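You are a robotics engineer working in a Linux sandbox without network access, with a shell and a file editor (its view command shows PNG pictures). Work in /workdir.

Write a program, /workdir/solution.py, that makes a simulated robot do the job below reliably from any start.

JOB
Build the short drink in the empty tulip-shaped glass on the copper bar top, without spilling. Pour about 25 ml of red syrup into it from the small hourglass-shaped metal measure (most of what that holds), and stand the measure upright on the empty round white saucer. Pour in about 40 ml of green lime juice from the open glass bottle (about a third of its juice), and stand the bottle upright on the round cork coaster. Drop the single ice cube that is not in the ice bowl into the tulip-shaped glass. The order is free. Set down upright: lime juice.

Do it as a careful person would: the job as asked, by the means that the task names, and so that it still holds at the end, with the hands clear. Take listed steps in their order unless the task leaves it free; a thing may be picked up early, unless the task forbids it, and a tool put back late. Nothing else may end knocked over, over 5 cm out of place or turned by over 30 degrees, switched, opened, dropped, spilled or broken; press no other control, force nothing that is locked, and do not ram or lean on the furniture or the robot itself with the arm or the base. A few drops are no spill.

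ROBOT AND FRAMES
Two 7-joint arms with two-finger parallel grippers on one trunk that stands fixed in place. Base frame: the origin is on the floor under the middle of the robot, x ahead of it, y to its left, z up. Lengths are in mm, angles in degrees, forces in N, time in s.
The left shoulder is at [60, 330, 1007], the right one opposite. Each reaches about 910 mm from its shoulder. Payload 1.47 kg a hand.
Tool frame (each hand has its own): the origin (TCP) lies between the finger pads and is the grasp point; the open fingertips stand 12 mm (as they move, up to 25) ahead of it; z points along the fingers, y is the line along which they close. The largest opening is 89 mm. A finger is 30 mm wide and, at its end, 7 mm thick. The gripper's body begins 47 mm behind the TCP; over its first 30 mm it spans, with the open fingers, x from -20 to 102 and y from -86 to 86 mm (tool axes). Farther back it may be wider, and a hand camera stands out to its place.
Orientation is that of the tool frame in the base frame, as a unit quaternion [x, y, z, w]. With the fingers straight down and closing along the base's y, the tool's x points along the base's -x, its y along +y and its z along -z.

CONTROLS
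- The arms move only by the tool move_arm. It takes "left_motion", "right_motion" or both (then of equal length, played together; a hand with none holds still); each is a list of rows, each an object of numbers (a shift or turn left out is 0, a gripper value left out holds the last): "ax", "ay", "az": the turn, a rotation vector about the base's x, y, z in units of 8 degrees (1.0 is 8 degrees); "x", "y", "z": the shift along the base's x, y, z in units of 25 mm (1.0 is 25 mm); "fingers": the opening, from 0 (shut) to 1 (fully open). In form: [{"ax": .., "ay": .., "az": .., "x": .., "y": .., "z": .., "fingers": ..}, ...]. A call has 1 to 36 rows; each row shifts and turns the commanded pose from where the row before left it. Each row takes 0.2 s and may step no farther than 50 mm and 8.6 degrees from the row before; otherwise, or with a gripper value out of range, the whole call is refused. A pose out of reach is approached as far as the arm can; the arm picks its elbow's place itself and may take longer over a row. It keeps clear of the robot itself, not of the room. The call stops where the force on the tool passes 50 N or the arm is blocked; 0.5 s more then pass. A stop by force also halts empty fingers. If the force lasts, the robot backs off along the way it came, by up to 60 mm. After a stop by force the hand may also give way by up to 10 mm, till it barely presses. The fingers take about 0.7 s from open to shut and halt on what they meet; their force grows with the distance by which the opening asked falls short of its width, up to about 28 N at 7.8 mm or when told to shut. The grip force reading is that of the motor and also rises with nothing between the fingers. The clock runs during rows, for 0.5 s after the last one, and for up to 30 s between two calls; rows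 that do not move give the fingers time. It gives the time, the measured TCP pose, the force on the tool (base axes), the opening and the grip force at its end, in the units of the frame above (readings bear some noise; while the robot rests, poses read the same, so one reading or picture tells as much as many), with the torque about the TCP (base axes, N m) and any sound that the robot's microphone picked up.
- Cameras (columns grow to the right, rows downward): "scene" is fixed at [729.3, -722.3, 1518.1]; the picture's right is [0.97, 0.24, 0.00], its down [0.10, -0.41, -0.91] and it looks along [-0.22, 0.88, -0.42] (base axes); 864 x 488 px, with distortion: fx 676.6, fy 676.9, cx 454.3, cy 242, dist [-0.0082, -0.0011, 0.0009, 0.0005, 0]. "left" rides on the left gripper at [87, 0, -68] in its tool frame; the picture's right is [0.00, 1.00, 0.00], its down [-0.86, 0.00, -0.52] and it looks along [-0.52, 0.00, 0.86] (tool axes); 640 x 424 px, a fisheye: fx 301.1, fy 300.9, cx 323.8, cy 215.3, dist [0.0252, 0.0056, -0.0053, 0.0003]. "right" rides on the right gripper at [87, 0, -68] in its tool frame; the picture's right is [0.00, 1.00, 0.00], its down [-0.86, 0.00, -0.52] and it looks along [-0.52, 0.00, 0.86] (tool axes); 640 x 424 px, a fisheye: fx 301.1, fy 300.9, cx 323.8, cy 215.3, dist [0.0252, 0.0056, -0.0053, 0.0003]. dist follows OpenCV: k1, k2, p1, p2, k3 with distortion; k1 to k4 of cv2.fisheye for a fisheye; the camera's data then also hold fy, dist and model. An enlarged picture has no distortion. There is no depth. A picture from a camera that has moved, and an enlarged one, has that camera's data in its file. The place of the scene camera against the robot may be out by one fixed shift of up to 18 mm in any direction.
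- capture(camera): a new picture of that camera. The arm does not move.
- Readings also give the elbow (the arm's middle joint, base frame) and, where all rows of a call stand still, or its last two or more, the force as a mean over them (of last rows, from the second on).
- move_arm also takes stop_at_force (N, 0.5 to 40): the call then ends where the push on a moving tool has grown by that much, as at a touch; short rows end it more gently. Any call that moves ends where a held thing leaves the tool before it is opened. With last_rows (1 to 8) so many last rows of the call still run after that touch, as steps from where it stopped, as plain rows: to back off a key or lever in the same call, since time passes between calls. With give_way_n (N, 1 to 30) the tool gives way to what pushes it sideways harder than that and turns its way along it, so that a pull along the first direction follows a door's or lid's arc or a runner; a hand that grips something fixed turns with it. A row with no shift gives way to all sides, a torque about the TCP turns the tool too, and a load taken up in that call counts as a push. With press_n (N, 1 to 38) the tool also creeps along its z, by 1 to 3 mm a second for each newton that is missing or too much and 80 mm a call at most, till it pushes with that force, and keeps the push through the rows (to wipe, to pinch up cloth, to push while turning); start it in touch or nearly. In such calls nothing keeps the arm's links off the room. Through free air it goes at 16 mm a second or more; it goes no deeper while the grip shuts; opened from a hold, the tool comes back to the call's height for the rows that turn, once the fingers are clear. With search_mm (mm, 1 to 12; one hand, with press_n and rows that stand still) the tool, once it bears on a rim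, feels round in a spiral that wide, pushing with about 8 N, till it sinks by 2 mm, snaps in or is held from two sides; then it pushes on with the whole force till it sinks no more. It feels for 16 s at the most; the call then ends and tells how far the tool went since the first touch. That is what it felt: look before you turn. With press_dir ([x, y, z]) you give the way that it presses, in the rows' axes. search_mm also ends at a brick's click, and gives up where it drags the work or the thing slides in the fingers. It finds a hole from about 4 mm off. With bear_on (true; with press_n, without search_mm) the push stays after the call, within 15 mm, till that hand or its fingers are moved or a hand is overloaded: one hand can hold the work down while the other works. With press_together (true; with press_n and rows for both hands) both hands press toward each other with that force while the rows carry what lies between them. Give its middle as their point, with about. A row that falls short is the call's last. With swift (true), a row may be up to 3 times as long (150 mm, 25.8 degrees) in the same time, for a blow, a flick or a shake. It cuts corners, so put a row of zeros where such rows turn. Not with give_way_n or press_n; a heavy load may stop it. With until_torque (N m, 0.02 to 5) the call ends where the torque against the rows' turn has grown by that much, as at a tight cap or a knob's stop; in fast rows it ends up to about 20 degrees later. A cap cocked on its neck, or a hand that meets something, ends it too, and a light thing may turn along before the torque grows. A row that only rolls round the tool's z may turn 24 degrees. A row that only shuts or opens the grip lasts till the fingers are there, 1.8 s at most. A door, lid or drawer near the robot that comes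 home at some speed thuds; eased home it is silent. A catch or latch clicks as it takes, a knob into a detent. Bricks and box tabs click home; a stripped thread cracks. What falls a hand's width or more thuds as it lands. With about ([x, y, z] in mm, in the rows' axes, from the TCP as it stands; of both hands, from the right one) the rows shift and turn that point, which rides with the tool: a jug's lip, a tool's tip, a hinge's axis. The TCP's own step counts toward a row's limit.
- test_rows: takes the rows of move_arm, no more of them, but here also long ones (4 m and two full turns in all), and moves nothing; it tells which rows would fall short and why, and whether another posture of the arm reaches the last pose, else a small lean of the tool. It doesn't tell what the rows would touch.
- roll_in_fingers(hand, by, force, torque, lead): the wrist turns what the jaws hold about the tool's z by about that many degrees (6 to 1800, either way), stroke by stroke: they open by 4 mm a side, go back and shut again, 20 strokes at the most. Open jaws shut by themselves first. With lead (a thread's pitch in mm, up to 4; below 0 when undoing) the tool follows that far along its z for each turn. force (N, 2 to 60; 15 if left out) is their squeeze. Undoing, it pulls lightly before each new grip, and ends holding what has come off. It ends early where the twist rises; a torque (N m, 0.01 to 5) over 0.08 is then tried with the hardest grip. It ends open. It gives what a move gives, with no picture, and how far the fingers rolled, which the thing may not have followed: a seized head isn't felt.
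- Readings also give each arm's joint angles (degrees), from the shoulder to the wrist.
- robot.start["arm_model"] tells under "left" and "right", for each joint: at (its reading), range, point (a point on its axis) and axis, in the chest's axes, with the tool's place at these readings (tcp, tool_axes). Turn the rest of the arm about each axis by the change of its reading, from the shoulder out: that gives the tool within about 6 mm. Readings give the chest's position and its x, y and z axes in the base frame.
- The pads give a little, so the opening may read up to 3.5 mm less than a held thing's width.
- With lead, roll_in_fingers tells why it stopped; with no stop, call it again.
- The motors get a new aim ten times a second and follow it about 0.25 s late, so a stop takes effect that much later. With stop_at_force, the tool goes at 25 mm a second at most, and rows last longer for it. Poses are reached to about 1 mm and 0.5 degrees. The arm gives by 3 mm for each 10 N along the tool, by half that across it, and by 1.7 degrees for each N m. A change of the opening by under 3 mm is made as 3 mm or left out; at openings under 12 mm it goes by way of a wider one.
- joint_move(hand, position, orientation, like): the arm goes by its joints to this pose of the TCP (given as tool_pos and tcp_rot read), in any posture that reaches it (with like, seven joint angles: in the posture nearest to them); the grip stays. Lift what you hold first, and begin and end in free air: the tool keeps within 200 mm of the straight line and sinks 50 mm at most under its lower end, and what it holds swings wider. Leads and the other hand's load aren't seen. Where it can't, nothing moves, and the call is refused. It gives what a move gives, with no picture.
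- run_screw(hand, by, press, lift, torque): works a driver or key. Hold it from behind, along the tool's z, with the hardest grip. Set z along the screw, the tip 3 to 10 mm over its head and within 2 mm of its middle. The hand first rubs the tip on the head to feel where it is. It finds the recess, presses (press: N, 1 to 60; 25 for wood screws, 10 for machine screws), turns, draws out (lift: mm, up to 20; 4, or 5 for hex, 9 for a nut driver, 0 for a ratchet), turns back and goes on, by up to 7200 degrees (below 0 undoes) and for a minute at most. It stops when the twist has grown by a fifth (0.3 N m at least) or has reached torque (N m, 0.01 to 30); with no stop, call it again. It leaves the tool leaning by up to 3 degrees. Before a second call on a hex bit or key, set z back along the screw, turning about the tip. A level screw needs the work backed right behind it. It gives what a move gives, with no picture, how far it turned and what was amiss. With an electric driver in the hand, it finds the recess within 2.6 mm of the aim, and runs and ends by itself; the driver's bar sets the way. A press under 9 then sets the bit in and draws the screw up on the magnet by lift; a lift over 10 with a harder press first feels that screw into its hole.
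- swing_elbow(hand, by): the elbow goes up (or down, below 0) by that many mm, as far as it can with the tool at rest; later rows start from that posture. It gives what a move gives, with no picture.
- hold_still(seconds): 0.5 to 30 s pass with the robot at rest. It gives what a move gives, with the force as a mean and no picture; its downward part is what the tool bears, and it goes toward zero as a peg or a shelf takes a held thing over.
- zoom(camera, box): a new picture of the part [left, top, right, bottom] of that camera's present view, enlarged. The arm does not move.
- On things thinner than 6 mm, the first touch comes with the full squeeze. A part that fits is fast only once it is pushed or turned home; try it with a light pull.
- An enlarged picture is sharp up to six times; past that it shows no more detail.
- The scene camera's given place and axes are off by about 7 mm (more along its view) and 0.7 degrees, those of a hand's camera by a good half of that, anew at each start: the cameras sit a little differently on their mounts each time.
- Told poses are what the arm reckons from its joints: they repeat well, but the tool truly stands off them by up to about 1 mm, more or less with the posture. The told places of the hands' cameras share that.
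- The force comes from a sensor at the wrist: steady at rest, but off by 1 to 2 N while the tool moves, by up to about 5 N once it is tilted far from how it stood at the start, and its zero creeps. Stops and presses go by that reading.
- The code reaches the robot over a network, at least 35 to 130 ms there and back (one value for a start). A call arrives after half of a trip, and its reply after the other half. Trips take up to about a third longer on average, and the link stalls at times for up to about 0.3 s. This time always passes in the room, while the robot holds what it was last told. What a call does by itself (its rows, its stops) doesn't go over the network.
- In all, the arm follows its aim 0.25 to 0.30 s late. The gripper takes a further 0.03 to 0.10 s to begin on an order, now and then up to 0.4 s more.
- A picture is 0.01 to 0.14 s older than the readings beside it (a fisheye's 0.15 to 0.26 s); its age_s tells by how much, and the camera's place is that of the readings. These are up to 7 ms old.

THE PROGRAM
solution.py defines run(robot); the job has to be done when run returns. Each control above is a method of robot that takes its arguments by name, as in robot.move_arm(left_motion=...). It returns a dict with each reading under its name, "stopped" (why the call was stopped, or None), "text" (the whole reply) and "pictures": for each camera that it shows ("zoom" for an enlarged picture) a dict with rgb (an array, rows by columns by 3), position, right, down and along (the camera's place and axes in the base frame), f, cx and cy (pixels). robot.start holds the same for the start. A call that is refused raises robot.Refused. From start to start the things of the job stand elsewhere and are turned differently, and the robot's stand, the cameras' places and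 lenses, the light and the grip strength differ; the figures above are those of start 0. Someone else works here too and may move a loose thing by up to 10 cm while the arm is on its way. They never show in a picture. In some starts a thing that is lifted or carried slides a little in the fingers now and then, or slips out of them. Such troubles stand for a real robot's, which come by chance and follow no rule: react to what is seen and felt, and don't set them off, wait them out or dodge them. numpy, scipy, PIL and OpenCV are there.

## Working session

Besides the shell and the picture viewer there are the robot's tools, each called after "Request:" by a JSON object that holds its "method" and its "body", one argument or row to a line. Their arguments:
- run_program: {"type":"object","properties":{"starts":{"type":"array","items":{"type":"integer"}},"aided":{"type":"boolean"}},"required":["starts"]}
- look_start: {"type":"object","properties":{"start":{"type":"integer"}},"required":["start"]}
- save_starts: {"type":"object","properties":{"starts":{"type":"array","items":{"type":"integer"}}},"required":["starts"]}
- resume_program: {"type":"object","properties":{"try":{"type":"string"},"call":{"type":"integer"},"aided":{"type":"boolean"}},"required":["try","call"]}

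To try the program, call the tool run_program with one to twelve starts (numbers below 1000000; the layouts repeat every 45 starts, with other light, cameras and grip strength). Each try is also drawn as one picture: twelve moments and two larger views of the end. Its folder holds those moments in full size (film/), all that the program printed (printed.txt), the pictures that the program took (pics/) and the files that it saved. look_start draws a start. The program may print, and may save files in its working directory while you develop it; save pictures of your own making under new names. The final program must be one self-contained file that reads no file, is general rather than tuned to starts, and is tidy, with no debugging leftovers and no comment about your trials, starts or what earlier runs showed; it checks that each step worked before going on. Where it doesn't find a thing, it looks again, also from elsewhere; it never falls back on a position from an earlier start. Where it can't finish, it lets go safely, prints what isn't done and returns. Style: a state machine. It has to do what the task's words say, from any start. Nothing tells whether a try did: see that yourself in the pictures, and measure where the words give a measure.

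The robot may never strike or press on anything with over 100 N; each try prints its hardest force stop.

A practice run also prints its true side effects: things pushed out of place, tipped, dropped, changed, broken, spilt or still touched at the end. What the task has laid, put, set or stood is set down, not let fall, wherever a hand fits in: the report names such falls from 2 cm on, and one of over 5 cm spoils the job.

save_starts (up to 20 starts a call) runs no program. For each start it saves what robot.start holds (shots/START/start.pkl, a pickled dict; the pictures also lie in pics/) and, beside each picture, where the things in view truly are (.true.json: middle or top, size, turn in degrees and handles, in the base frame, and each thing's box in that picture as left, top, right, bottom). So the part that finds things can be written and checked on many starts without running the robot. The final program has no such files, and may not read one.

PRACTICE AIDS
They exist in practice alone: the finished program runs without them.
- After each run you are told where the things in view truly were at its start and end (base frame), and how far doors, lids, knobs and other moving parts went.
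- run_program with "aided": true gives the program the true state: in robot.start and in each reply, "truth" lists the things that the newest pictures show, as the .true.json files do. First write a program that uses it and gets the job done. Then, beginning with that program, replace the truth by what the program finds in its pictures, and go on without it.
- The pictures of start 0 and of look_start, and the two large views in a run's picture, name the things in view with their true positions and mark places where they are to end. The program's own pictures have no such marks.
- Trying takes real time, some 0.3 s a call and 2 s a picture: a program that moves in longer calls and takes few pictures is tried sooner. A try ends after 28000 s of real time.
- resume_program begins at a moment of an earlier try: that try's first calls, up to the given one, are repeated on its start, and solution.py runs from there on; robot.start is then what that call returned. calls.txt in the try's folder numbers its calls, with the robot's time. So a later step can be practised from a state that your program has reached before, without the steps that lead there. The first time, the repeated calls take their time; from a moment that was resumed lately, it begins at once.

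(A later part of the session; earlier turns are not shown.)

```bash
cd /workdir; cat parts/d_plan.py
```

```text
# ---------------------------------------------------------------- planning

LIP_GAP = 9.0           # room kept between the rim of the glass and what is above it
HOVER = 25.0            # height over the support at which carrying starts and ends
MOVE_COST, POUR_COST = 8.0, 2.0
SHARES = np.linspace(0, 1, 9)[:, None, None]


class Batch(dict):
    """Candidate plans: equally long arrays by name, with the posture "q" and the "cost" so far."""

    def __len__(self):
        return len(self["cost"])

    @classmethod
    def join(cls, batches):
        batches = [batch for batch in batches if len(batch)]
        if not batches:
            return cls(cost=np.zeros(0))
        return cls({name: np.concatenate([batch[name] for batch in batches]) for name in batches[0]})

    def take(self, index):
        return Batch({name: values[index] for name, values in self.items()})

    def best(self, count=1):
        return self.take(np.argsort(self["cost"])[:count])

    def draw(self, count, rng):
        """So many candidates drawn from these, the cheap ones more often."""
        weights = np.exp((self["cost"].min() - self["cost"]) / 1.5)
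        return self.take(rng.choice(len(self), count, p=weights / weights.sum()))


def pose_path(keys, counts):
    """Tool paths through key poses (place, orientation), with so many steps from each to the next."""
    places, rots = [], []
    for (p0, r0), (p1, r1), count in zip(keys, keys[1:], counts):
        s = np.linspace(0, 1, count + 1)[1:, None]
        places.append(p0[:, None] + s * (p1 - p0)[:, None])
        rots.append(turn(s * turn_between(r0, r1)[:, None]) @ r0[:, None])
    return np.concatenate(places, 1), np.concatenate(rots, 1)


def upright_pose(plans, foot, yaw):
    """The tool pose that has the held vessel upright with its foot there."""
    rot = tool_axes(yaw, plans["pitch"])
    return foot - apply(rot, plans["foot"]), rot


def held_points(plans, name, spacing=30.0):
    """Points on the held thing, and as far under it as it may sink, in the tool frame."""
    skin = SHAPES[name].skin(spacing, 8)
    return plans["foot"][:, None] + np.r_[skin, skin[:9] - TASKS[name].sag * UP] @ tool_axes(0.0, plans["pitch"])


def carry_keys(plans, name):
    """Key poses of a carry: the start, over the start, half way, over the end, the end."""
    feet, yaws = np.moveaxis(plans[name + "_feet"], 1, 0), plans[name + "_yaws"].T
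    return [upright_pose(plans, foot, yaw) for foot, yaw in zip(feet, yaws)]


def pour_poses(plans, vessel, glass, tilts):
    """Tool poses that tip the vessel about its lip, which stays as low over the glass as it can."""
    shape = SHAPES[vessel]
    upright = tool_axes(plans["pour_yaw"], plans["pitch"])
    toward = heading(plans["pour_yaw"] + plans["pour_side"])
    lip = plans["foot"] + apply(np.swapaxes(upright, 1, 2), shape.height * UP + shape.rim * toward)
    (hand, radii), skin = hand_balls(plans["width"]), held_points(plans, vessel, 14.0)
    points = np.concatenate([hand, skin], 1) - lip[:, None]
    radii = np.r_[radii, np.zeros(skin.shape[1])] + LIP_GAP
    grid = np.arange(0.0, 106.0, 7.0)

    def tipped(angles):
        return turn(np.asarray(angles)[:, None] * np.cross(UP, toward)[:, None]) @ upright[:, None]

    def short(angles):
        return np.interp(angles, *np.transpose(POURS[vessel].lip_path))[:, None] * toward[:, None]

    spots = points[:, None] @ np.swapaxes(tipped(grid), 2, 3) - short(grid)[:, :, None]
    beside = np.maximum(np.hypot(spots[..., 0], spots[..., 1]) - SHAPES["glass"].rim, 0)
    over = np.where(beside < radii, np.sqrt(np.maximum(radii ** 2 - beside ** 2, 0)) - spots[..., 2], 0).max(-1)
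    over = np.maximum(over, -spots[..., hand.shape[1]:, 2].min(-1) - 30.0)
    over = np.maximum.accumulate(over[:, ::-1], 1)[:, ::-1]
    weights = np.array([np.interp(tilts, grid, row) for row in np.eye(len(grid))])
    lips = glass + SHAPES["glass"].height * UP - short(tilts) + (over @ weights)[..., None] * UP
    rots = tipped(tilts)
    return lips - apply(rots, lip[:, None]), rots


class Planner:
    """Tries many ways to do a step with one arm and keeps those that get through."""

    def __init__(self, arm, room, effort=1.0, hint=None):
        self.arm, self.rng, self.room, self.effort, self.hint = arm, arm.rng, room, effort, hint

    def count(self, usual):
        return int(usual * self.effort)

    def choose(self, plans, name, drawn, scatter=0.0):
        """Records drawn choices; a third of the candidates stay near the choice of an earlier plan."""
        if self.hint is not None and name in self.hint:
            near = len(drawn) // 3
            noise = self.rng.normal(0, 1, drawn[:near].shape).T * np.linspace(0, 1, near)
            drawn[:near] = self.hint[name][0] + noise.T * scatter
        plans[name] = drawn
        return drawn

    def postures(self, plans, place, rot, room, q=None):
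        """Gives each candidate a free posture for its tool pose, near q if given; drops those without one."""
        near = np.linalg.norm(place - 247.0 * rot[:, :, 2] - self.arm.shoulder, axis=1) < 730.0
        plans = plans.take(near)
        if not len(plans):
            return plans
        seeds = None if q is None else np.tile(q, (len(plans), 1))
        plans["q"], found = self.arm.solve(place[near], rot[near], seeds)
        plans = plans.take(found)
        return plans.take(room.spare(self.arm, plans["q"], plans["opening"]) > 0)

    def trace(self, q, places, rots, opening, room, load):
        """The postures at the ends of tool paths, and the cost of each path: infinite if it is barred."""
        alive, q = np.arange(len(q)), q.copy()
        spare, strain = np.full(len(q), np.inf), np.zeros(len(q))
        for i in range(0, places.shape[1], 3):
            if not len(alive):
                break
            postures, effort = self.arm.follow(q[alive], places[alive, i:i + 3], rots[alive, i:i + 3])
            free = room.spare(self.arm, postures, opening[alive, None], None if load is None else load[alive, None])
            q[alive], strain[alive] = postures[:, -1], np.maximum(strain[alive], effort)
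            spare[alive] = np.minimum(spare[alive], free.min(1))
            alive = alive[(spare[alive] > 0) & (strain[alive] < 1)]
        cost = np.full(len(q), np.inf)
        cost[alive] = 3.0 * np.exp(-spare[alive] / 10.0) + 2.0 * strain[alive] ** 2
        return q, cost

    def along(self, plans, places, rots, opening, room, load=None, keep=None):
        """Moves the candidates along their tool paths; drops those that do not get through.

        With `keep`, so many of the best are tried again with the elbow a little off to either side.
        """
        q, cost = self.trace(plans["q"], places, rots, opening, room, load)
        kept = np.argsort(plans["cost"] + cost)[:np.isfinite(cost).sum()][:keep]
        if keep and len(kept):
            for by in (-3.0, 3.0):
                twin, again = self.trace(self.arm.swung(plans["q"][kept], by), places[kept], rots[kept], opening[kept],
                                         room, None if load is None else load[kept])
                drift = np.linalg.norm(twin - q[kept], axis=1)
                cost[kept] += np.where(np.isfinite(again), 3.0 * np.clip(drift - 0.1, 0, 0.6), 2.5)
        return Batch(plans, q=q, cost=plans["cost"] + cost).take(kept)

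    def hand_gaps(self, plans, name, opening, yaw, way):
        """The least room that the hand leaves a thing, whose foot is at the origin, along straight ways."""
        place, rot = upright_pose(plans, np.zeros(3), yaw)
        hand, radii = hand_balls(opening)
        spots = place[:, None] + hand @ np.swapaxes(rot, 1, 2) + way[..., None, :]
        return (SHAPES[name].distance(np.zeros(3), spots, hollow=name == "glass") - radii).min((0, 2)) - 3.0

    def grasps(self, name, for_task):
        """Ways to take hold of a thing and to lift it."""
        return Batch.join([self.grasps_with(name, grip) for grip in TASKS[name].grips if grip.suits or not for_task])

    def grasps_with(self, name, grip):
        count, foot, room = self.count(4000), self.room.things[name], self.room.without(name)
        lowest, pitch, ahead, opening, slope = (self.rng.uniform(*span, count) for span in
                                                (grip.lowest, grip.pitch, grip.ahead, grip.opening, (0, 90)))
        up = tool_axes(0.0, pitch)[:, 2]
        height = lowest + np.minimum(15.0 / (up[:, 0] + 1e-6), (fingertip(grip.width) - ahead) / (1e-6 - up[:, 2]))
        yaw = bearing(foot - self.arm.shoulder) + self.rng.uniform(-1, 1, count) * (105.0 + 0.8 * pitch)
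        if name == "cube":
            yaw = self.room.cube_yaw + 90.0 * np.round((yaw - self.room.cube_yaw) / 90.0)
            slope = np.maximum(slope, 50.0)
        plans = Batch(cost=(ahead - grip.ahead[0]) / 12.0 + grip.cost, pitch=pitch, opening=opening,
                      width=np.full(count, grip.width), foot=ahead[:, None] * UP - height[:, None] * up, grasp_yaw=yaw,
                      way_in=-(70.0 + 0.3 * slope)[:, None] * heading(yaw, slope))
        gap = self.hand_gaps(plans, name, opening, yaw, SHARES * plans["way_in"])
        plans["cost"] += 1.5 * np.exp(-gap / 3.0)
        plans = plans.take(gap > 0)
        plans = self.postures(plans, *upright_pose(plans, foot, plans["grasp_yaw"]), room)
        if not len(plans):
            return plans
        plans["grasp_q"] = plans["q"]
        place, rot = upright_pose(plans, foot, plans["grasp_yaw"])
        path = pose_path([(place, rot), (place + plans["way_in"], rot)], [6])
        plans = self.along(plans, *path, plans["opening"], room, keep=600)
        plans["ready_q"], plans["q"] = plans["q"], plans["grasp_q"]
        plans["cost"] += self.arm.cramp(plans["ready_q"])
        return self.lifts(plans, name)

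    def approaches(self, plans, name, q):
        """Checks a planned grasp, and the lift after it, from the posture that the arm really has."""
        place, rot = upright_pose(plans, self.room.things[name], plans["grasp_yaw"])
        path = pose_path([(place + plans["way_in"], rot), (place, rot)], [6])
        plans = Batch(plans, q=np.tile(q, (len(plans), 1)), cost=np.zeros(len(plans)))
        return self.lifts(self.along(plans, *path, plans["opening"], self.room.without(name)), name)

    def lifts(self, plans, name):
        plans["at"], plans["yaw"] = np.tile(self.room.things[name] + HOVER * UP, (len(plans), 1)), plans["grasp_yaw"]
        place, rot = upright_pose(plans, plans["at"], plans["yaw"])
        return self.along(plans, place[:, None], rot[:, None], plans["width"], self.room.without(name))

    def carry(self, plans, step, name, end, end_yaw):
        """Adds a way to carry the thing upright: up, across and down to the foot place `end`."""
        count, start, start_yaw = len(plans), plans["at"], plans["yaw"]
        level = self.choose(plans, step + "_level", self.rng.choice([0.0, 135.0, 195.0, 230.0], count), 15.0)
        pulls = self.choose(plans, step + "_pulls", self.rng.choice([0.0, 0.0, 0.0, 30.0, 70.0, 140.0], (count, 2)), 10.0)
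        veers = self.choose(plans, step + "_veers", self.rng.normal(0, 25, (count, 2)), 8.0)
        ends = np.stack([start, end], 1)
        vias = ends + pulls[..., None] * heading(bearing(self.arm.shoulder - ends) + veers)
        vias[..., 2] = np.maximum(level + TABLE, ends[..., 2].max(1))[:, None]
        plans[step + "_feet"] = np.stack([start, vias[:, 0], vias.mean(1), vias[:, 1], end], 1)
        plans[step + "_yaws"] = start_yaw[:, None] + (end_yaw - start_yaw)[:, None] * [0.0, 0.0, 0.5, 1.0, 1.0]
        plans["at"], plans["yaw"] = end, end_yaw
        plans["cost"] += np.abs(pulls).sum(1) / 500.0 + np.abs(end_yaw - start_yaw) / 200.0 + level / 1000.0
        return self.along(plans, *pose_path(carry_keys(plans, step), [6, 9, 9, 6]), plans["width"],
                          self.room.without(name), held_points(plans, name), keep=100)

    def pours(self, plans, name):
        """Adds ways to bring the held vessel to the glass, tip it and right it again."""
        if not len(plans):
            return plans
        count, glass = self.count(700), self.room.things["glass"]
        plans = plans.draw(count, self.rng)
        yaw = self.choose(plans, "pour_yaw", bearing(glass - self.arm.shoulder) + self.rng.uniform(-80, 80, count), 8.0)
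        plans["pour_yaw"] = plans["yaw"] + wrap(yaw - plans["yaw"])
        sides = POURS[name].sides
        plans["cost"] += [sides[side] for side in self.choose(plans, "pour_side", self.rng.choice(list(sides), count))]
        place, rot = pour_poses(plans, name, glass, [0.0])
        plans = self.carry(plans, "pour", name, place[:, 0] + apply(rot[:, 0], plans["foot"]), plans["pour_yaw"])
        return self.tips(plans, name)

    def tips(self, plans, name):
        if not len(plans):
            return plans
        plans["pour_q"] = plans["q"]
        path = pour_poses(plans, name, self.room.things["glass"], np.linspace(0, POURS[name].most_tilt, 13)[1:])
        plans = self.along(plans, *path, plans["width"], self.room.without(name, "glass"), held_points(plans, name), keep=100)
        plans["q"] = plans["pour_q"]
        return plans

    def set_downs(self, plans, name, spot=None):
        """Adds ways to carry the thing to its stand, or else to a spot, and to draw the hand back there."""
        if not len(plans):
            return plans
        count, task = self.count(1500), TASKS[name]
        plans = plans.draw(count, self.rng)
        middle = self.room.things[task.stand] if spot is None else spot
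        outward = bearing(middle - self.arm.shoulder)
        swing = self.rng.uniform(-1, 1, count) * self.rng.choice([12.0, 40.0, 110.0], count)
        yaw = plans["yaw"] + wrap(self.choose(plans, "stand_yaw", outward + swing, 6.0) - plans["yaw"])
        slope = np.clip(self.choose(plans, "out_slope", self.rng.uniform(0, 90, count), 8.0), 0, 90)
        short = self.choose(plans, "short", self.rng.choice([0.0, task.stand_slack], count)) * (spot is None)
        height = self.rng.uniform(*task.stand_heights, count) * (spot is None)
        plans["stand_yaw"], plans["stand_at"] = yaw, middle - short[:, None] * heading(outward) + height[:, None] * UP
        if name == "cube" and spot is None:
            plans["way_out"], plans["release"] = np.tile(60.0 * UP, (count, 1)), plans["width"] + 8.0
            gap = self.hand_gaps(plans, task.stand, plans["release"], yaw, height[:, None] * UP + SHARES * plans["way_out"])
            plans["cost"] += (height - task.stand_heights[0]) / 8.0
        else:
            plans["way_out"], plans["release"] = -(70.0 + 0.3 * slope)[:, None] * heading(yaw, slope), plans["opening"]
            gap = self.hand_gaps(plans, name, plans["release"], yaw, SHARES * plans["way_out"])
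        plans["cost"] += short / 5.0 + 1.5 * np.exp(-gap / 3.0)
        place, rot = upright_pose(plans, plans["stand_at"], yaw)
        room = self.room.without(name, task.stand) if spot is None else self.room.without(name)
        hand, radii = hand_balls(plans["release"])
        fits = (room.distance(place[:, None] + hand @ np.swapaxes(rot, 1, 2)) - radii).min(1) > 4.0
        near = np.linalg.norm(place - 247.0 * rot[:, :, 2] - self.arm.shoulder, axis=1) < 724.0
        plans = plans.take((gap > 0) & fits & near)
        if not len(plans):
            return plans
        over = plans["stand_at"].copy()
        over[:, 2] = np.maximum(over[:, 2] + HOVER, middle[2] + SHAPES[task.stand].height * (spot is None) + 16.0)
        plans = self.carry(plans, "stand", name, over, plans["stand_yaw"])
        if not len(plans):
            return plans
        place, rot = upright_pose(plans, plans["stand_at"], plans["stand_yaw"])
        path = pose_path([(place + HOVER * UP, rot), (place, rot), (place + plans["way_out"], rot)], [2, 4])
        return self.along(plans, *path, plans["release"], room, keep=40)


def parking_spots(room, count):
    """Free spots on the bar top, well apart, where a thing can be stood for a while."""
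    places = np.array(list(room.things.values()))
    low, high = places.min(0), places.max(0)
    grid = on_table(np.stack(np.meshgrid(np.arange(low[0], min(high[0], 790.0), 10.0),
                                         np.arange(low[1] - 40.0, high[1] + 40.0, 10.0)), -1).reshape(-1, 2))
    fixed = room.without(*TASKS)
    free = np.min([fixed.distance(grid + height * UP) for height in (4.0, 18.0, 80.0)], 0)
    merit = np.minimum(fixed.distance(grid + 70.0 * UP), 105.0) - np.abs(grid[:, 0] - 560.0) / 10.0
    merit[free < 55.0] = -np.inf
    spots = []
    while len(spots) < count and np.isfinite(merit.max()):
        spots.append(grid[np.argmax(merit)])
        merit[np.linalg.norm(grid - spots[-1], axis=1) < 90.0] = -np.inf
    return spots


@dataclass
class Move:
    """One hold of a thing: taken up, perhaps poured from, and let go at its stand or at a spot."""
    name: str
    pours: bool
    spot: np.ndarray = None
    hand: str = None
    plan: Batch = None


def plan_moves(arms, room, parked, to_pour, to_stand, effort=1.0, budget=70):
    """The cheapest series of moves that does what is left (lazy best-first search); None if there is none.

    The pours keep their order and the cube comes last: only the red of the syrup shows the level well.
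    """
    spots, known, order = parking_spots(room, 6), {}, itertools.count()

    def work_out(move, places):
        options = []
        for hand in HANDS:
            planner = Planner(arms[hand], replace(room, things=places, other=parked[OTHER[hand]]), effort)
            key = (hand, move.name, move.pours, *(tuple(foot) for foot in places.values()))
            if key not in known:
                known[key] = planner.grasps(move.name, move.pours)
                known[key] = planner.pours(known[key], move.name) if move.pours else known[key]
            plans = planner.set_downs(known[key], move.name, move.spot)
            if len(plans):
                options.append((plans["cost"].min(), hand, plans.best()))
        cost, move.hand, move.plan = min(options, default=(None, None, None))
        return cost

    def estimate(paid, pours, stands):
        return paid + 1.5 * (MOVE_COST * len(stands) + POUR_COST * len(pours))

    queue = [(0.0, next(order), 0.0, [], room.things, list(to_pour), set(to_stand))]
    while queue and budget > 0:
        _, _, paid, moves, places, pours, stands = heapq.heappop(queue)
        if moves and moves[-1].plan is None:
            move, budget = moves[-1], budget - 1
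            cost = work_out(move, places)
            if cost is not None:
                places = {**places, move.name: move.plan["stand_at"][0]}
                pours = pours[move.pours:]
                stands = stands - {move.name} if move.spot is None else stands
                paid += cost + MOVE_COST - 4.0
                heapq.heappush(queue, (estimate(paid, pours, stands), next(order), paid, moves, places, pours, stands))
            continue
        if not stands:
            return moves
        for name in (name for name in TASKS if name in stands):
            held = sum(move.name == name for move in moves)
            others = [foot for other, foot in places.items() if other != name]
            free = [spot for spot in spots if held < 2 and np.linalg.norm(spot - others, axis=1).min() > 110.0]
            due, waits = name in pours[:1], name in pours[1:] or (name == "cube" and pours)
            options = [] if waits else [(0.0, Move(name, due))]
            for rank, spot in enumerate(free):
                options += [(MOVE_COST + rank + (not pour), Move(name, pour, spot)) for pour in {False, due}]
            for extra, move in options:
                heapq.heappush(queue, (estimate(paid, pours, stands) + extra, next(order), paid,
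                                       moves + [move], places, pours, stands))
    return None
```

```bash
cd /workdir; cat parts/f_view.py parts/h_scout.py
```

```text
# ---------------------------------------------------------------- pictures

GRAIN = 1.2                             # pixels to a mm, at the most, at which outlines are sought
DRINK_COLOURS = {                       # weights of log colours that tell the drink from the copper behind it
    "measure": np.array([1.0, -2.0, 1.0]),      # the syrup is red
    "bottle": np.array([0.0, -1.5, 0.0]),       # the juice makes it dull and dark
}
CUBE_SHARE = 0.12                       # of the top of the drink that a floating cube covers at least
MENISCUS = 1.2                          # the drink stands this much higher at the wall of the glass


class View:
    """A picture with the place and lens of its camera, and the parts of it that the robot hides."""

    def __init__(self, picture, camera, balls):
        self.camera, self.rgb = camera, picture["rgb"]
        self.told = np.array(picture["position"]), np.array([picture[axis] for axis in ("right", "down", "along")])
        self.position, self.axes = self.told
        self.focal = np.array([picture["f"], picture.get("fy", picture["f"])])
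        self.centre = np.array([picture["cx"], picture["cy"]])
        self.fisheye = picture.get("model") == "fisheye"
        self.dist = np.array(picture.get("dist", np.zeros(5)), float)
        self.balls = balls

    @property
    def logs(self):
        return cv2.LUT(self.rgb, np.log(np.arange(12.0, 268.0, dtype=np.float32)))

    def mount(self, error):
        """Corrects the told pose by a turn (degrees) and a shift, both in the camera's own axes."""
        position, axes = self.told
        self.position, self.axes = position + error[3:] @ axes, turn(error[:3]).T @ axes
        return self

    def project(self, points):
        local = (points - self.position) @ self.axes.T
        off = np.maximum(np.hypot(local[..., 0], local[..., 1]), 1e-9)
        if self.fisheye:
            angle = np.minimum(np.arctan2(off, local[..., 2]), 1.5)
            reach = angle * np.polyval(np.r_[self.dist[3::-1], 1.0], angle * angle)
        else:
            slope = np.minimum(off / np.maximum(local[..., 2], 1e-9), 2.0)
            reach = slope * np.polyval(np.r_[self.dist[1::-1], 1.0], slope * slope)
        return local[..., :2] * (reach / off)[..., None] * self.focal + self.centre

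    def rays(self, pixels):
        """Directions of pixels in the camera's own axes."""
        flat = (pixels - self.centre) / self.focal
        angle = reach = np.maximum(np.linalg.norm(flat, axis=-1, keepdims=True), 1e-9)
        for _ in range(5 * self.fisheye):
            angle = reach / np.polyval(np.r_[self.dist[3::-1], 1.0], angle * angle)
        angle = angle if self.fisheye else np.arctan(reach)
        return np.concatenate([flat * np.sin(angle) / reach, np.cos(angle)], -1)

    def on_plane(self, rays, height=0.0):
        rays = rays @ self.axes
        return self.position + rays * (TABLE + height - self.position[2]) / rays[..., 2:]

    @cached_property
    def clear(self):
        """1 where the picture shows the room, 0 where one of the balls or the edge of the lens hides it."""
        (rows, columns), balls = self.rgb.shape[:2], self.balls
        rays = self.rays(np.stack(np.meshgrid(np.arange(0.5, columns, 2), np.arange(0.5, rows, 2)), -1))
        local = (balls[:, :3] - self.position) @ self.axes.T
        away = np.linalg.norm(local, axis=1)
        outside = away > balls[:, 3] + 5.0
        limits = np.sqrt(1 - (balls[outside, 3] / away[outside]) ** 2)
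        clear = (rays @ unit(local[outside]).T < limits).all(-1) & (rays[..., 2] > np.cos(np.radians(58.0)))
        if self.camera in HANDS:
            clear &= rays[..., 1] < 0.6 * rays[..., 2]      # the body of the gripper
        return cv2.resize(clear.astype(np.uint8), (columns, rows))

    def shows(self, points):
        return self.sample(self.clear, points) > 0

    def sample(self, image, points):
        """Values of an image of this view at points in the room; 0 outside of it."""
        pixels = self.project(points).astype(np.float32)
        return cv2.remap(image, pixels.reshape(len(pixels), -1, 2), None, cv2.INTER_LINEAR).reshape(
            points.shape[:-1] + image.shape[2:])


def blur(image, sigma):
    return cv2.GaussianBlur(image, (0, 0), sigma)


def edge_field(logs):
    """Edges as vectors at twice the angle of their normal, nearly 1 long where they stand out."""
    logs = blur(logs, 0.6)
    across, along = cv2.Sobel(logs, -1, 0, 1, scale=0.125), cv2.Sobel(logs, -1, 1, 0, scale=0.125)
    parts = across ** 2 - along ** 2, 2 * across * along, across ** 2 + along ** 2
    tensor = blur(np.stack([part.mean(-1) for part in parts], -1), 0.8)
    return tensor[..., :2] / (tensor[..., 2] + 0.7 * blur(tensor[..., 2], 3.5) + 0.016 ** 2)[..., None]


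def plane_grid(low, high, cell):
    """Points on the bar top; x grows with the row and y with the column."""
    return on_table(np.stack(np.meshgrid(*(np.arange(a, b, cell) for a, b in zip(low, high)), indexing="ij"), -1))


def mount_errors(views):
    """How each hand camera sits off its told pose, from the pattern of the bar top seen from many places."""
    cell, half, reach = 1.5, 16, 10
    grid = plane_grid((TABLE_FRONT, -650.0), (1050.0, 650.0), cell)
    margin = half + reach
    rows, columns = np.mgrid[margin:grid.shape[0] - margin:20, margin:grid.shape[1] - margin:20].reshape(2, -1)
    errors, sizes = np.zeros((2, 6)), np.array([0.4, 0.4, 0.4, 4.0, 4.0, 4.0])
    for _ in range(2):
        patterns, merits, sightings = [], [], []
        for view in views:
            view.mount(errors[HANDS.index(view.camera)])
            grey = view.sample(view.logs.mean(-1), grid)
            pattern = blur(grey, 1.0) - blur(grey, 4.0)
            patterns.append(pattern / np.sqrt(blur(pattern ** 2, 5.0) + 1e-5))
            whole = ndimage.minimum_filter(view.shows(grid) & (np.abs(pattern) < 0.12), 2 * half + 1)
            merits.append(whole[rows, columns] * unit(view.position - grid[rows, columns])[:, 2])
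        for row, column, merit in zip(rows, columns, np.transpose(merits)):
            first, *others = np.argsort(-merit)[:max((merit > 0.55).sum(), 1)]
            patch = patterns[first][row - half:row + half + 1, column - half:column + half + 1]
            for other in others:
                window = patterns[other][row - margin:row + margin + 1, column - margin:column + margin + 1]
                match, shift = peak(cv2.matchTemplate(window, patch, cv2.TM_CCOEFF_NORMED))
                if match > 0.55:
                    spot = grid[row, column]
                    sightings += [(first, spot), (other, spot + np.r_[cell * (shift - reach), 0.0])]
        if len(sightings) < 60:
            raise Trouble("the bar top shows too little pattern")
        index, spots = (np.array(part) for part in zip(*sightings))
        rays = {i: (spots[index == i] - view.position) @ view.axes.T for i, view in enumerate(views)}

        def misfit(x):
            for i, view in enumerate(views):
                spots[index == i] = view.mount(x.reshape(2, 6)[HANDS.index(view.camera)]).on_plane(rays[i])
            return np.r_[(spots[::2] - spots[1::2])[:, :2].ravel(), (x.reshape(2, 6) / sizes).ravel()]

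        for scale in (3.0, 0.7):
            fit = optimize.least_squares(misfit, errors.ravel(), loss="cauchy", f_scale=scale)
            errors = fit.x.reshape(2, 6)
    return dict(zip(HANDS, errors))


def peak(scores):
    """The highest score and its place, to a fraction of a cell."""
    index = np.array(np.unravel_index(np.argmax(scores), scores.shape))
    top, place = scores[tuple(index)], index.astype(float)
    for axis, step in enumerate(np.eye(scores.ndim, dtype=int)):
        if 0 < index[axis] < scores.shape[axis] - 1:
            before, after = scores[tuple(index - step)], scores[tuple(index + step)]
            place[axis] += (after - before) / (4 * top - 2 * before - 2 * after + 1e-9)
    return float(top), place


def outline_match(view, name, feet, rots):
    """How well a picture shows the lines of a thing in each of these nearby poses, and what share of them is in sight."""
    foot, rot = feet[len(feet) // 2], rots[len(rots) // 2]
    points, directions = SHAPES[name].lines((view.position - foot) @ rot)
    spots = foot + points @ rot.T
    run = view.project(spots + 0.1 * directions @ rot.T) - view.project(spots)
    twice = 2 * np.arctan2(-run[:, 1], run[:, 0])
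    shrink = min(1.0, GRAIN * np.linalg.norm(spots.mean(0) - view.position) / view.focal[0])
    edges = cv2.resize(edge_field(cv2.resize(view.logs, None, fx=shrink, fy=shrink, interpolation=cv2.INTER_AREA)),
                       view.clear.shape[::-1])
    seen = view.shows(spots[None])[0]
    if not seen.any():
        return np.zeros(len(feet)), 0.0
    found = view.sample(edges, feet[:, None] + points[seen] @ np.swapaxes(rots, 1, 2))
    return (found[..., 0] * np.cos(twice[seen]) + found[..., 1] * np.sin(twice[seen])).mean(1), seen.mean()


def fit_pose(views, name, pose_of, spans):
    """The parameters, within these (reach, step) spans, of the pose that the pictures show best, and its match."""
    axes = [step * np.arange(-round(reach / step), round(reach / step) + 1) for reach, step in spans]
    grid = np.stack(np.meshgrid(*axes, indexing="ij"), -1)
    matches, shares = zip(*(outline_match(view, name, *pose_of(grid.reshape(-1, len(spans)))) for view in views))
    match, index = peak((np.dot(shares, matches) / max(sum(shares), 0.3)).reshape(grid.shape[:-1]))
    return grid.reshape(-1, len(spans))[0] + index * [step for _, step in spans], match


def fit_standing(views, name, foot, yaw=0.0, reach=9.0, yaw_reach=12.0):
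    """The foot and the turn of a thing that stands near this place, and how well the pictures show it there."""
    def pose_of(x):
        return foot + x * [1.0, 1.0, 0.0], turn((yaw + x[:, 2:]) * UP)

    x, match = fit_pose(views, name, pose_of, [(reach, 1.0), (reach, 1.0), (yaw_reach * (name == "cube"), 3.0)])
    return foot + x * [1.0, 1.0, 0.0], yaw + x[2], match


def confirm(view, name, foot, yaw=0.0, slack=8.0):
    """The foot and the turn of a thing as the picture shows it; Trouble unless it shows it at this place."""
    fitted, yaw, match = fit_standing([view], name, foot, yaw, reach=18.0, yaw_reach=18.0)
    if match < 0.16 or np.linalg.norm(fitted - foot) > slack:
        raise Trouble(f"the {name} is not seen where it was")
    return fitted, yaw


def fit_held(view, name, place, rot, foot):
    """How a vessel that was upright, with its foot there in the tool frame, has slid in the fingers.

    Gives its foot as it is now, how far it has swung about the closing line, and the match.
    """
    def pose_of(x):
        swing = turn(x[:, 2:] * rot[:, 1])
        return place + swing @ (rot @ foot) + x[:, :1] * np.cross(rot[:, 1], -UP) - x[:, 1:2] * UP, swing

    x, match = fit_pose([view], name, pose_of, [(6.0, 1.5), (21.0, 1.5), (16.0, 1.0)])
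    return (pose_of(x[None])[0][0] - place) @ rot, x[2], match


def drink_level(view, glass, colour):
    """The height at which this colour of the drink ends on the far wall of the glass; 0 if the glass shows none."""
    heights = np.arange(8.0, 50.0, 0.1)[:, None, None]
    arc = heading(bearing(glass - view.position) + np.linspace(-45.0, 45.0, 41))
    wall = glass + heights * UP + SHAPES["glass"].bore_at(np.maximum(heights, 17.0)) * arc
    depth = np.median(view.sample(view.logs, wall) @ colour, 1)
    edge = 20 + np.argmin(ndimage.gaussian_filter1d(depth, 5.0, order=1)[20:-20])
    return heights[edge].item() - MENISCUS if depth[edge - 20] - depth[edge + 20] > 0.2 else 0.0


def drink_top(view, glass, level):
    """The log colours of the top of the drink."""
    radii = 24.0 * np.sqrt(np.linspace(0, 1, 12))[:, None, None]
    return view.sample(blur(view.logs, 1.0), glass + level * UP + radii * heading(np.arange(0, 360, 10.0))).reshape(-1, 3)


def cube_share(top):
    """How much of the top of the drink is pale, as it is where an ice cube floats."""
    return np.mean(top[:, 1] > np.percentile(top[:, 1], 20) + 0.5)
# ---------------------------------------------------------------- looking about

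def hidden_share(eyes, targets, room, balls):
    """For each eye, the share of the targets that the things in the room or these balls hide from it."""
    rays, offsets = unit(eyes[:, None] - targets), balls[:, :3] - targets[:, None]
    ahead = np.maximum(np.einsum("eti,tbi->etb", rays, offsets), 0)
    by_balls = (offsets ** 2).sum(-1) - ahead ** 2 < (balls[:, 3] + 6.0) ** 2
    by_things = room.distance(targets[:, None] + np.arange(15.0, 450.0, 12.0)[:, None] * rays[:, :, None]) < 7.0
    return (by_balls.any(-1) | by_things.any(-1)).mean(1)


class Scout:
    """Takes the hand cameras about, high over the bar top, and takes their pictures."""

    # The places (x, and y on the hand's own side) from which the bar top is surveyed, and where the camera rests.
    EYES = ((300, 490), (290, 280), (310, 70), (450, 170), (600, 60), (740, 160),
            (590, 280), (730, 400), (610, 520), (460, 380), (440, 620))
    EYE_HEIGHT, REST = 1370.0, (500, 660, 1480)

    def __init__(self, rig):
        self.rig, self.errors, self.rests = rig, {}, {}
        heights = np.outer(Room.GRID[0] > TABLE_FRONT, np.full(len(Room.GRID[1]), TALLEST))
        self.sky = Room(Room.field_of(heights), {})     # what is free whatever stands on the bar top

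    def view(self, hand, picture):
        balls = np.concatenate([self.rig.balls(side) for side in HANDS])
        return View(picture, hand, balls).mount(self.errors.get(hand, np.zeros(6)))

    def capture(self, hand):
        self.rig.wait(0.5)      # pictures are older than the readings, so the arm has to be at rest
        return self.view(hand, self.rig.call("capture", camera=hand)["pictures"][hand])

    def close_up(self, hand, point, reach):
        """An enlarged picture of what lies within reach of a point."""
        lens, (place, rot) = self.rig.robot.start["pictures"][hand], self.rig.pose(hand)
        local = CAMERA_AXES @ ((point - place) @ rot - CAMERA_AT)
        middle = lens["f"] * np.arccos(unit(local)[2]) * unit(local[:2]) + [lens["cx"], lens["cy"]]
        half = lens["f"] * reach / np.linalg.norm(local)
        box = np.clip(np.r_[middle - half, middle + half], 0, np.tile(lens["rgb"].shape[1::-1], 2))
        return self.view(hand, self.rig.call("zoom", camera=hand, box=box.tolist())["pictures"]["zoom"])

    def aim(self, hand, eye, yaw, pitch, scatter=1.0):
        """Takes the camera to about this place and direction; tells whether it got there."""
        rig, room = self.rig, replace(self.sky, other=self.rig.outline(OTHER[hand]))
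        off = rig.rng.normal(0, 1, (300, 6)) * rig.rng.uniform(0, 1, (300, 1))
        eye = eye + rig.rng.normal(0, 30.0 * (scatter - 1), 3) * [1, 1, 0]
        plans = camera_postures(rig.arms[hand], room, rig.joints(hand), eye + off[:, :3] * [25, 25, 15], yaw + off[:, 3] * 20,
                                pitch + off[:, 4] * 6, off[:, 5] * 8, 0.3 * (off ** 2).sum(1))
        return self.take_first(hand, plans, room)

    def take_first(self, hand, plans, room):
        """Takes the arm to the first of these postures that has a way to it; tells whether one had."""
        for i in range(min(len(plans), 3)):
            try:
                self.rig.travel(hand, plans["q"][i], room)
                return True
            except NoWay:
                continue
        return False

    def survey(self, scatter):
        """Pictures of the whole bar top, from places that scatter so much; both hands end at rest."""
        sides = {"left": np.array([1.0, 1.0, 1.0]), "right": np.array([1.0, -1.0, 1.0])}
        inmost_last = sorted(HANDS, key=lambda hand: -(self.rig.pose(hand)[0] * sides[hand])[1])
        views = [self.capture(hand) for hand in HANDS]
        for hands, eyes in ((inmost_last, self.EYES[:1]), (HANDS, self.EYES[1:])):
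            for hand in hands:
                for x, y in eyes:
                    eye = sides[hand] * [x, y, self.EYE_HEIGHT]
                    outward = bearing(eye - self.rig.arms[hand].shoulder)
                    if self.aim(hand, eye, outward / 2, np.interp(x, [300, 740], [72, 90]), scatter):
                        views.append(self.capture(hand))
                if len(eyes) > 1:
                    self.aim(hand, sides[hand] * self.REST, 35.0 * sides[hand][1], 65.0)
                    views.append(self.capture(hand))
                    self.rests[hand] = self.rig.joints(hand)
        self.errors = self.errors or mount_errors(views)
        return [view.mount(self.errors[view.camera]) for view in views]

    def rest(self, hand, room):
        if hand in self.rests:
            self.rig.travel(hand, self.rests[hand], room)

    def watch(self, hand, targets, room, balls, outlines):
        """Takes the camera to where neither the room nor these balls hide the targets.

        The arm stays clear of these outlines of the other one, the first of which is how that stands now.
        """
        rig, count = self.rig, 1200
        yaw, pitch, away = (rig.rng.uniform(*span, count) for span in ((-150, 150), (24, 60), (400, 850)))
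        eyes = targets.mean(0) - away[:, None] * heading(yaw, pitch)
        cost = away / 150.0 + np.maximum(pitch - 35.0, 0) / 3.0 + 25.0 * hidden_share(eyes, targets, room, balls)
        off = rig.rng.uniform(-1, 1, (3, count))
        plans = camera_postures(rig.arms[hand], replace(self.sky, other=outlines + [0, 0, 0, 25.0]), rig.joints(hand), eyes,
                                yaw + 22.0 * off[0], pitch + 8.0 + 12.0 * off[1], 10.0 * off[2], cost)
        if not self.take_first(hand, plans, replace(self.sky, other=outlines[0])):
            raise Trouble(f"the {hand} hand finds no place to watch from")
        rig.wait(1.0)
```

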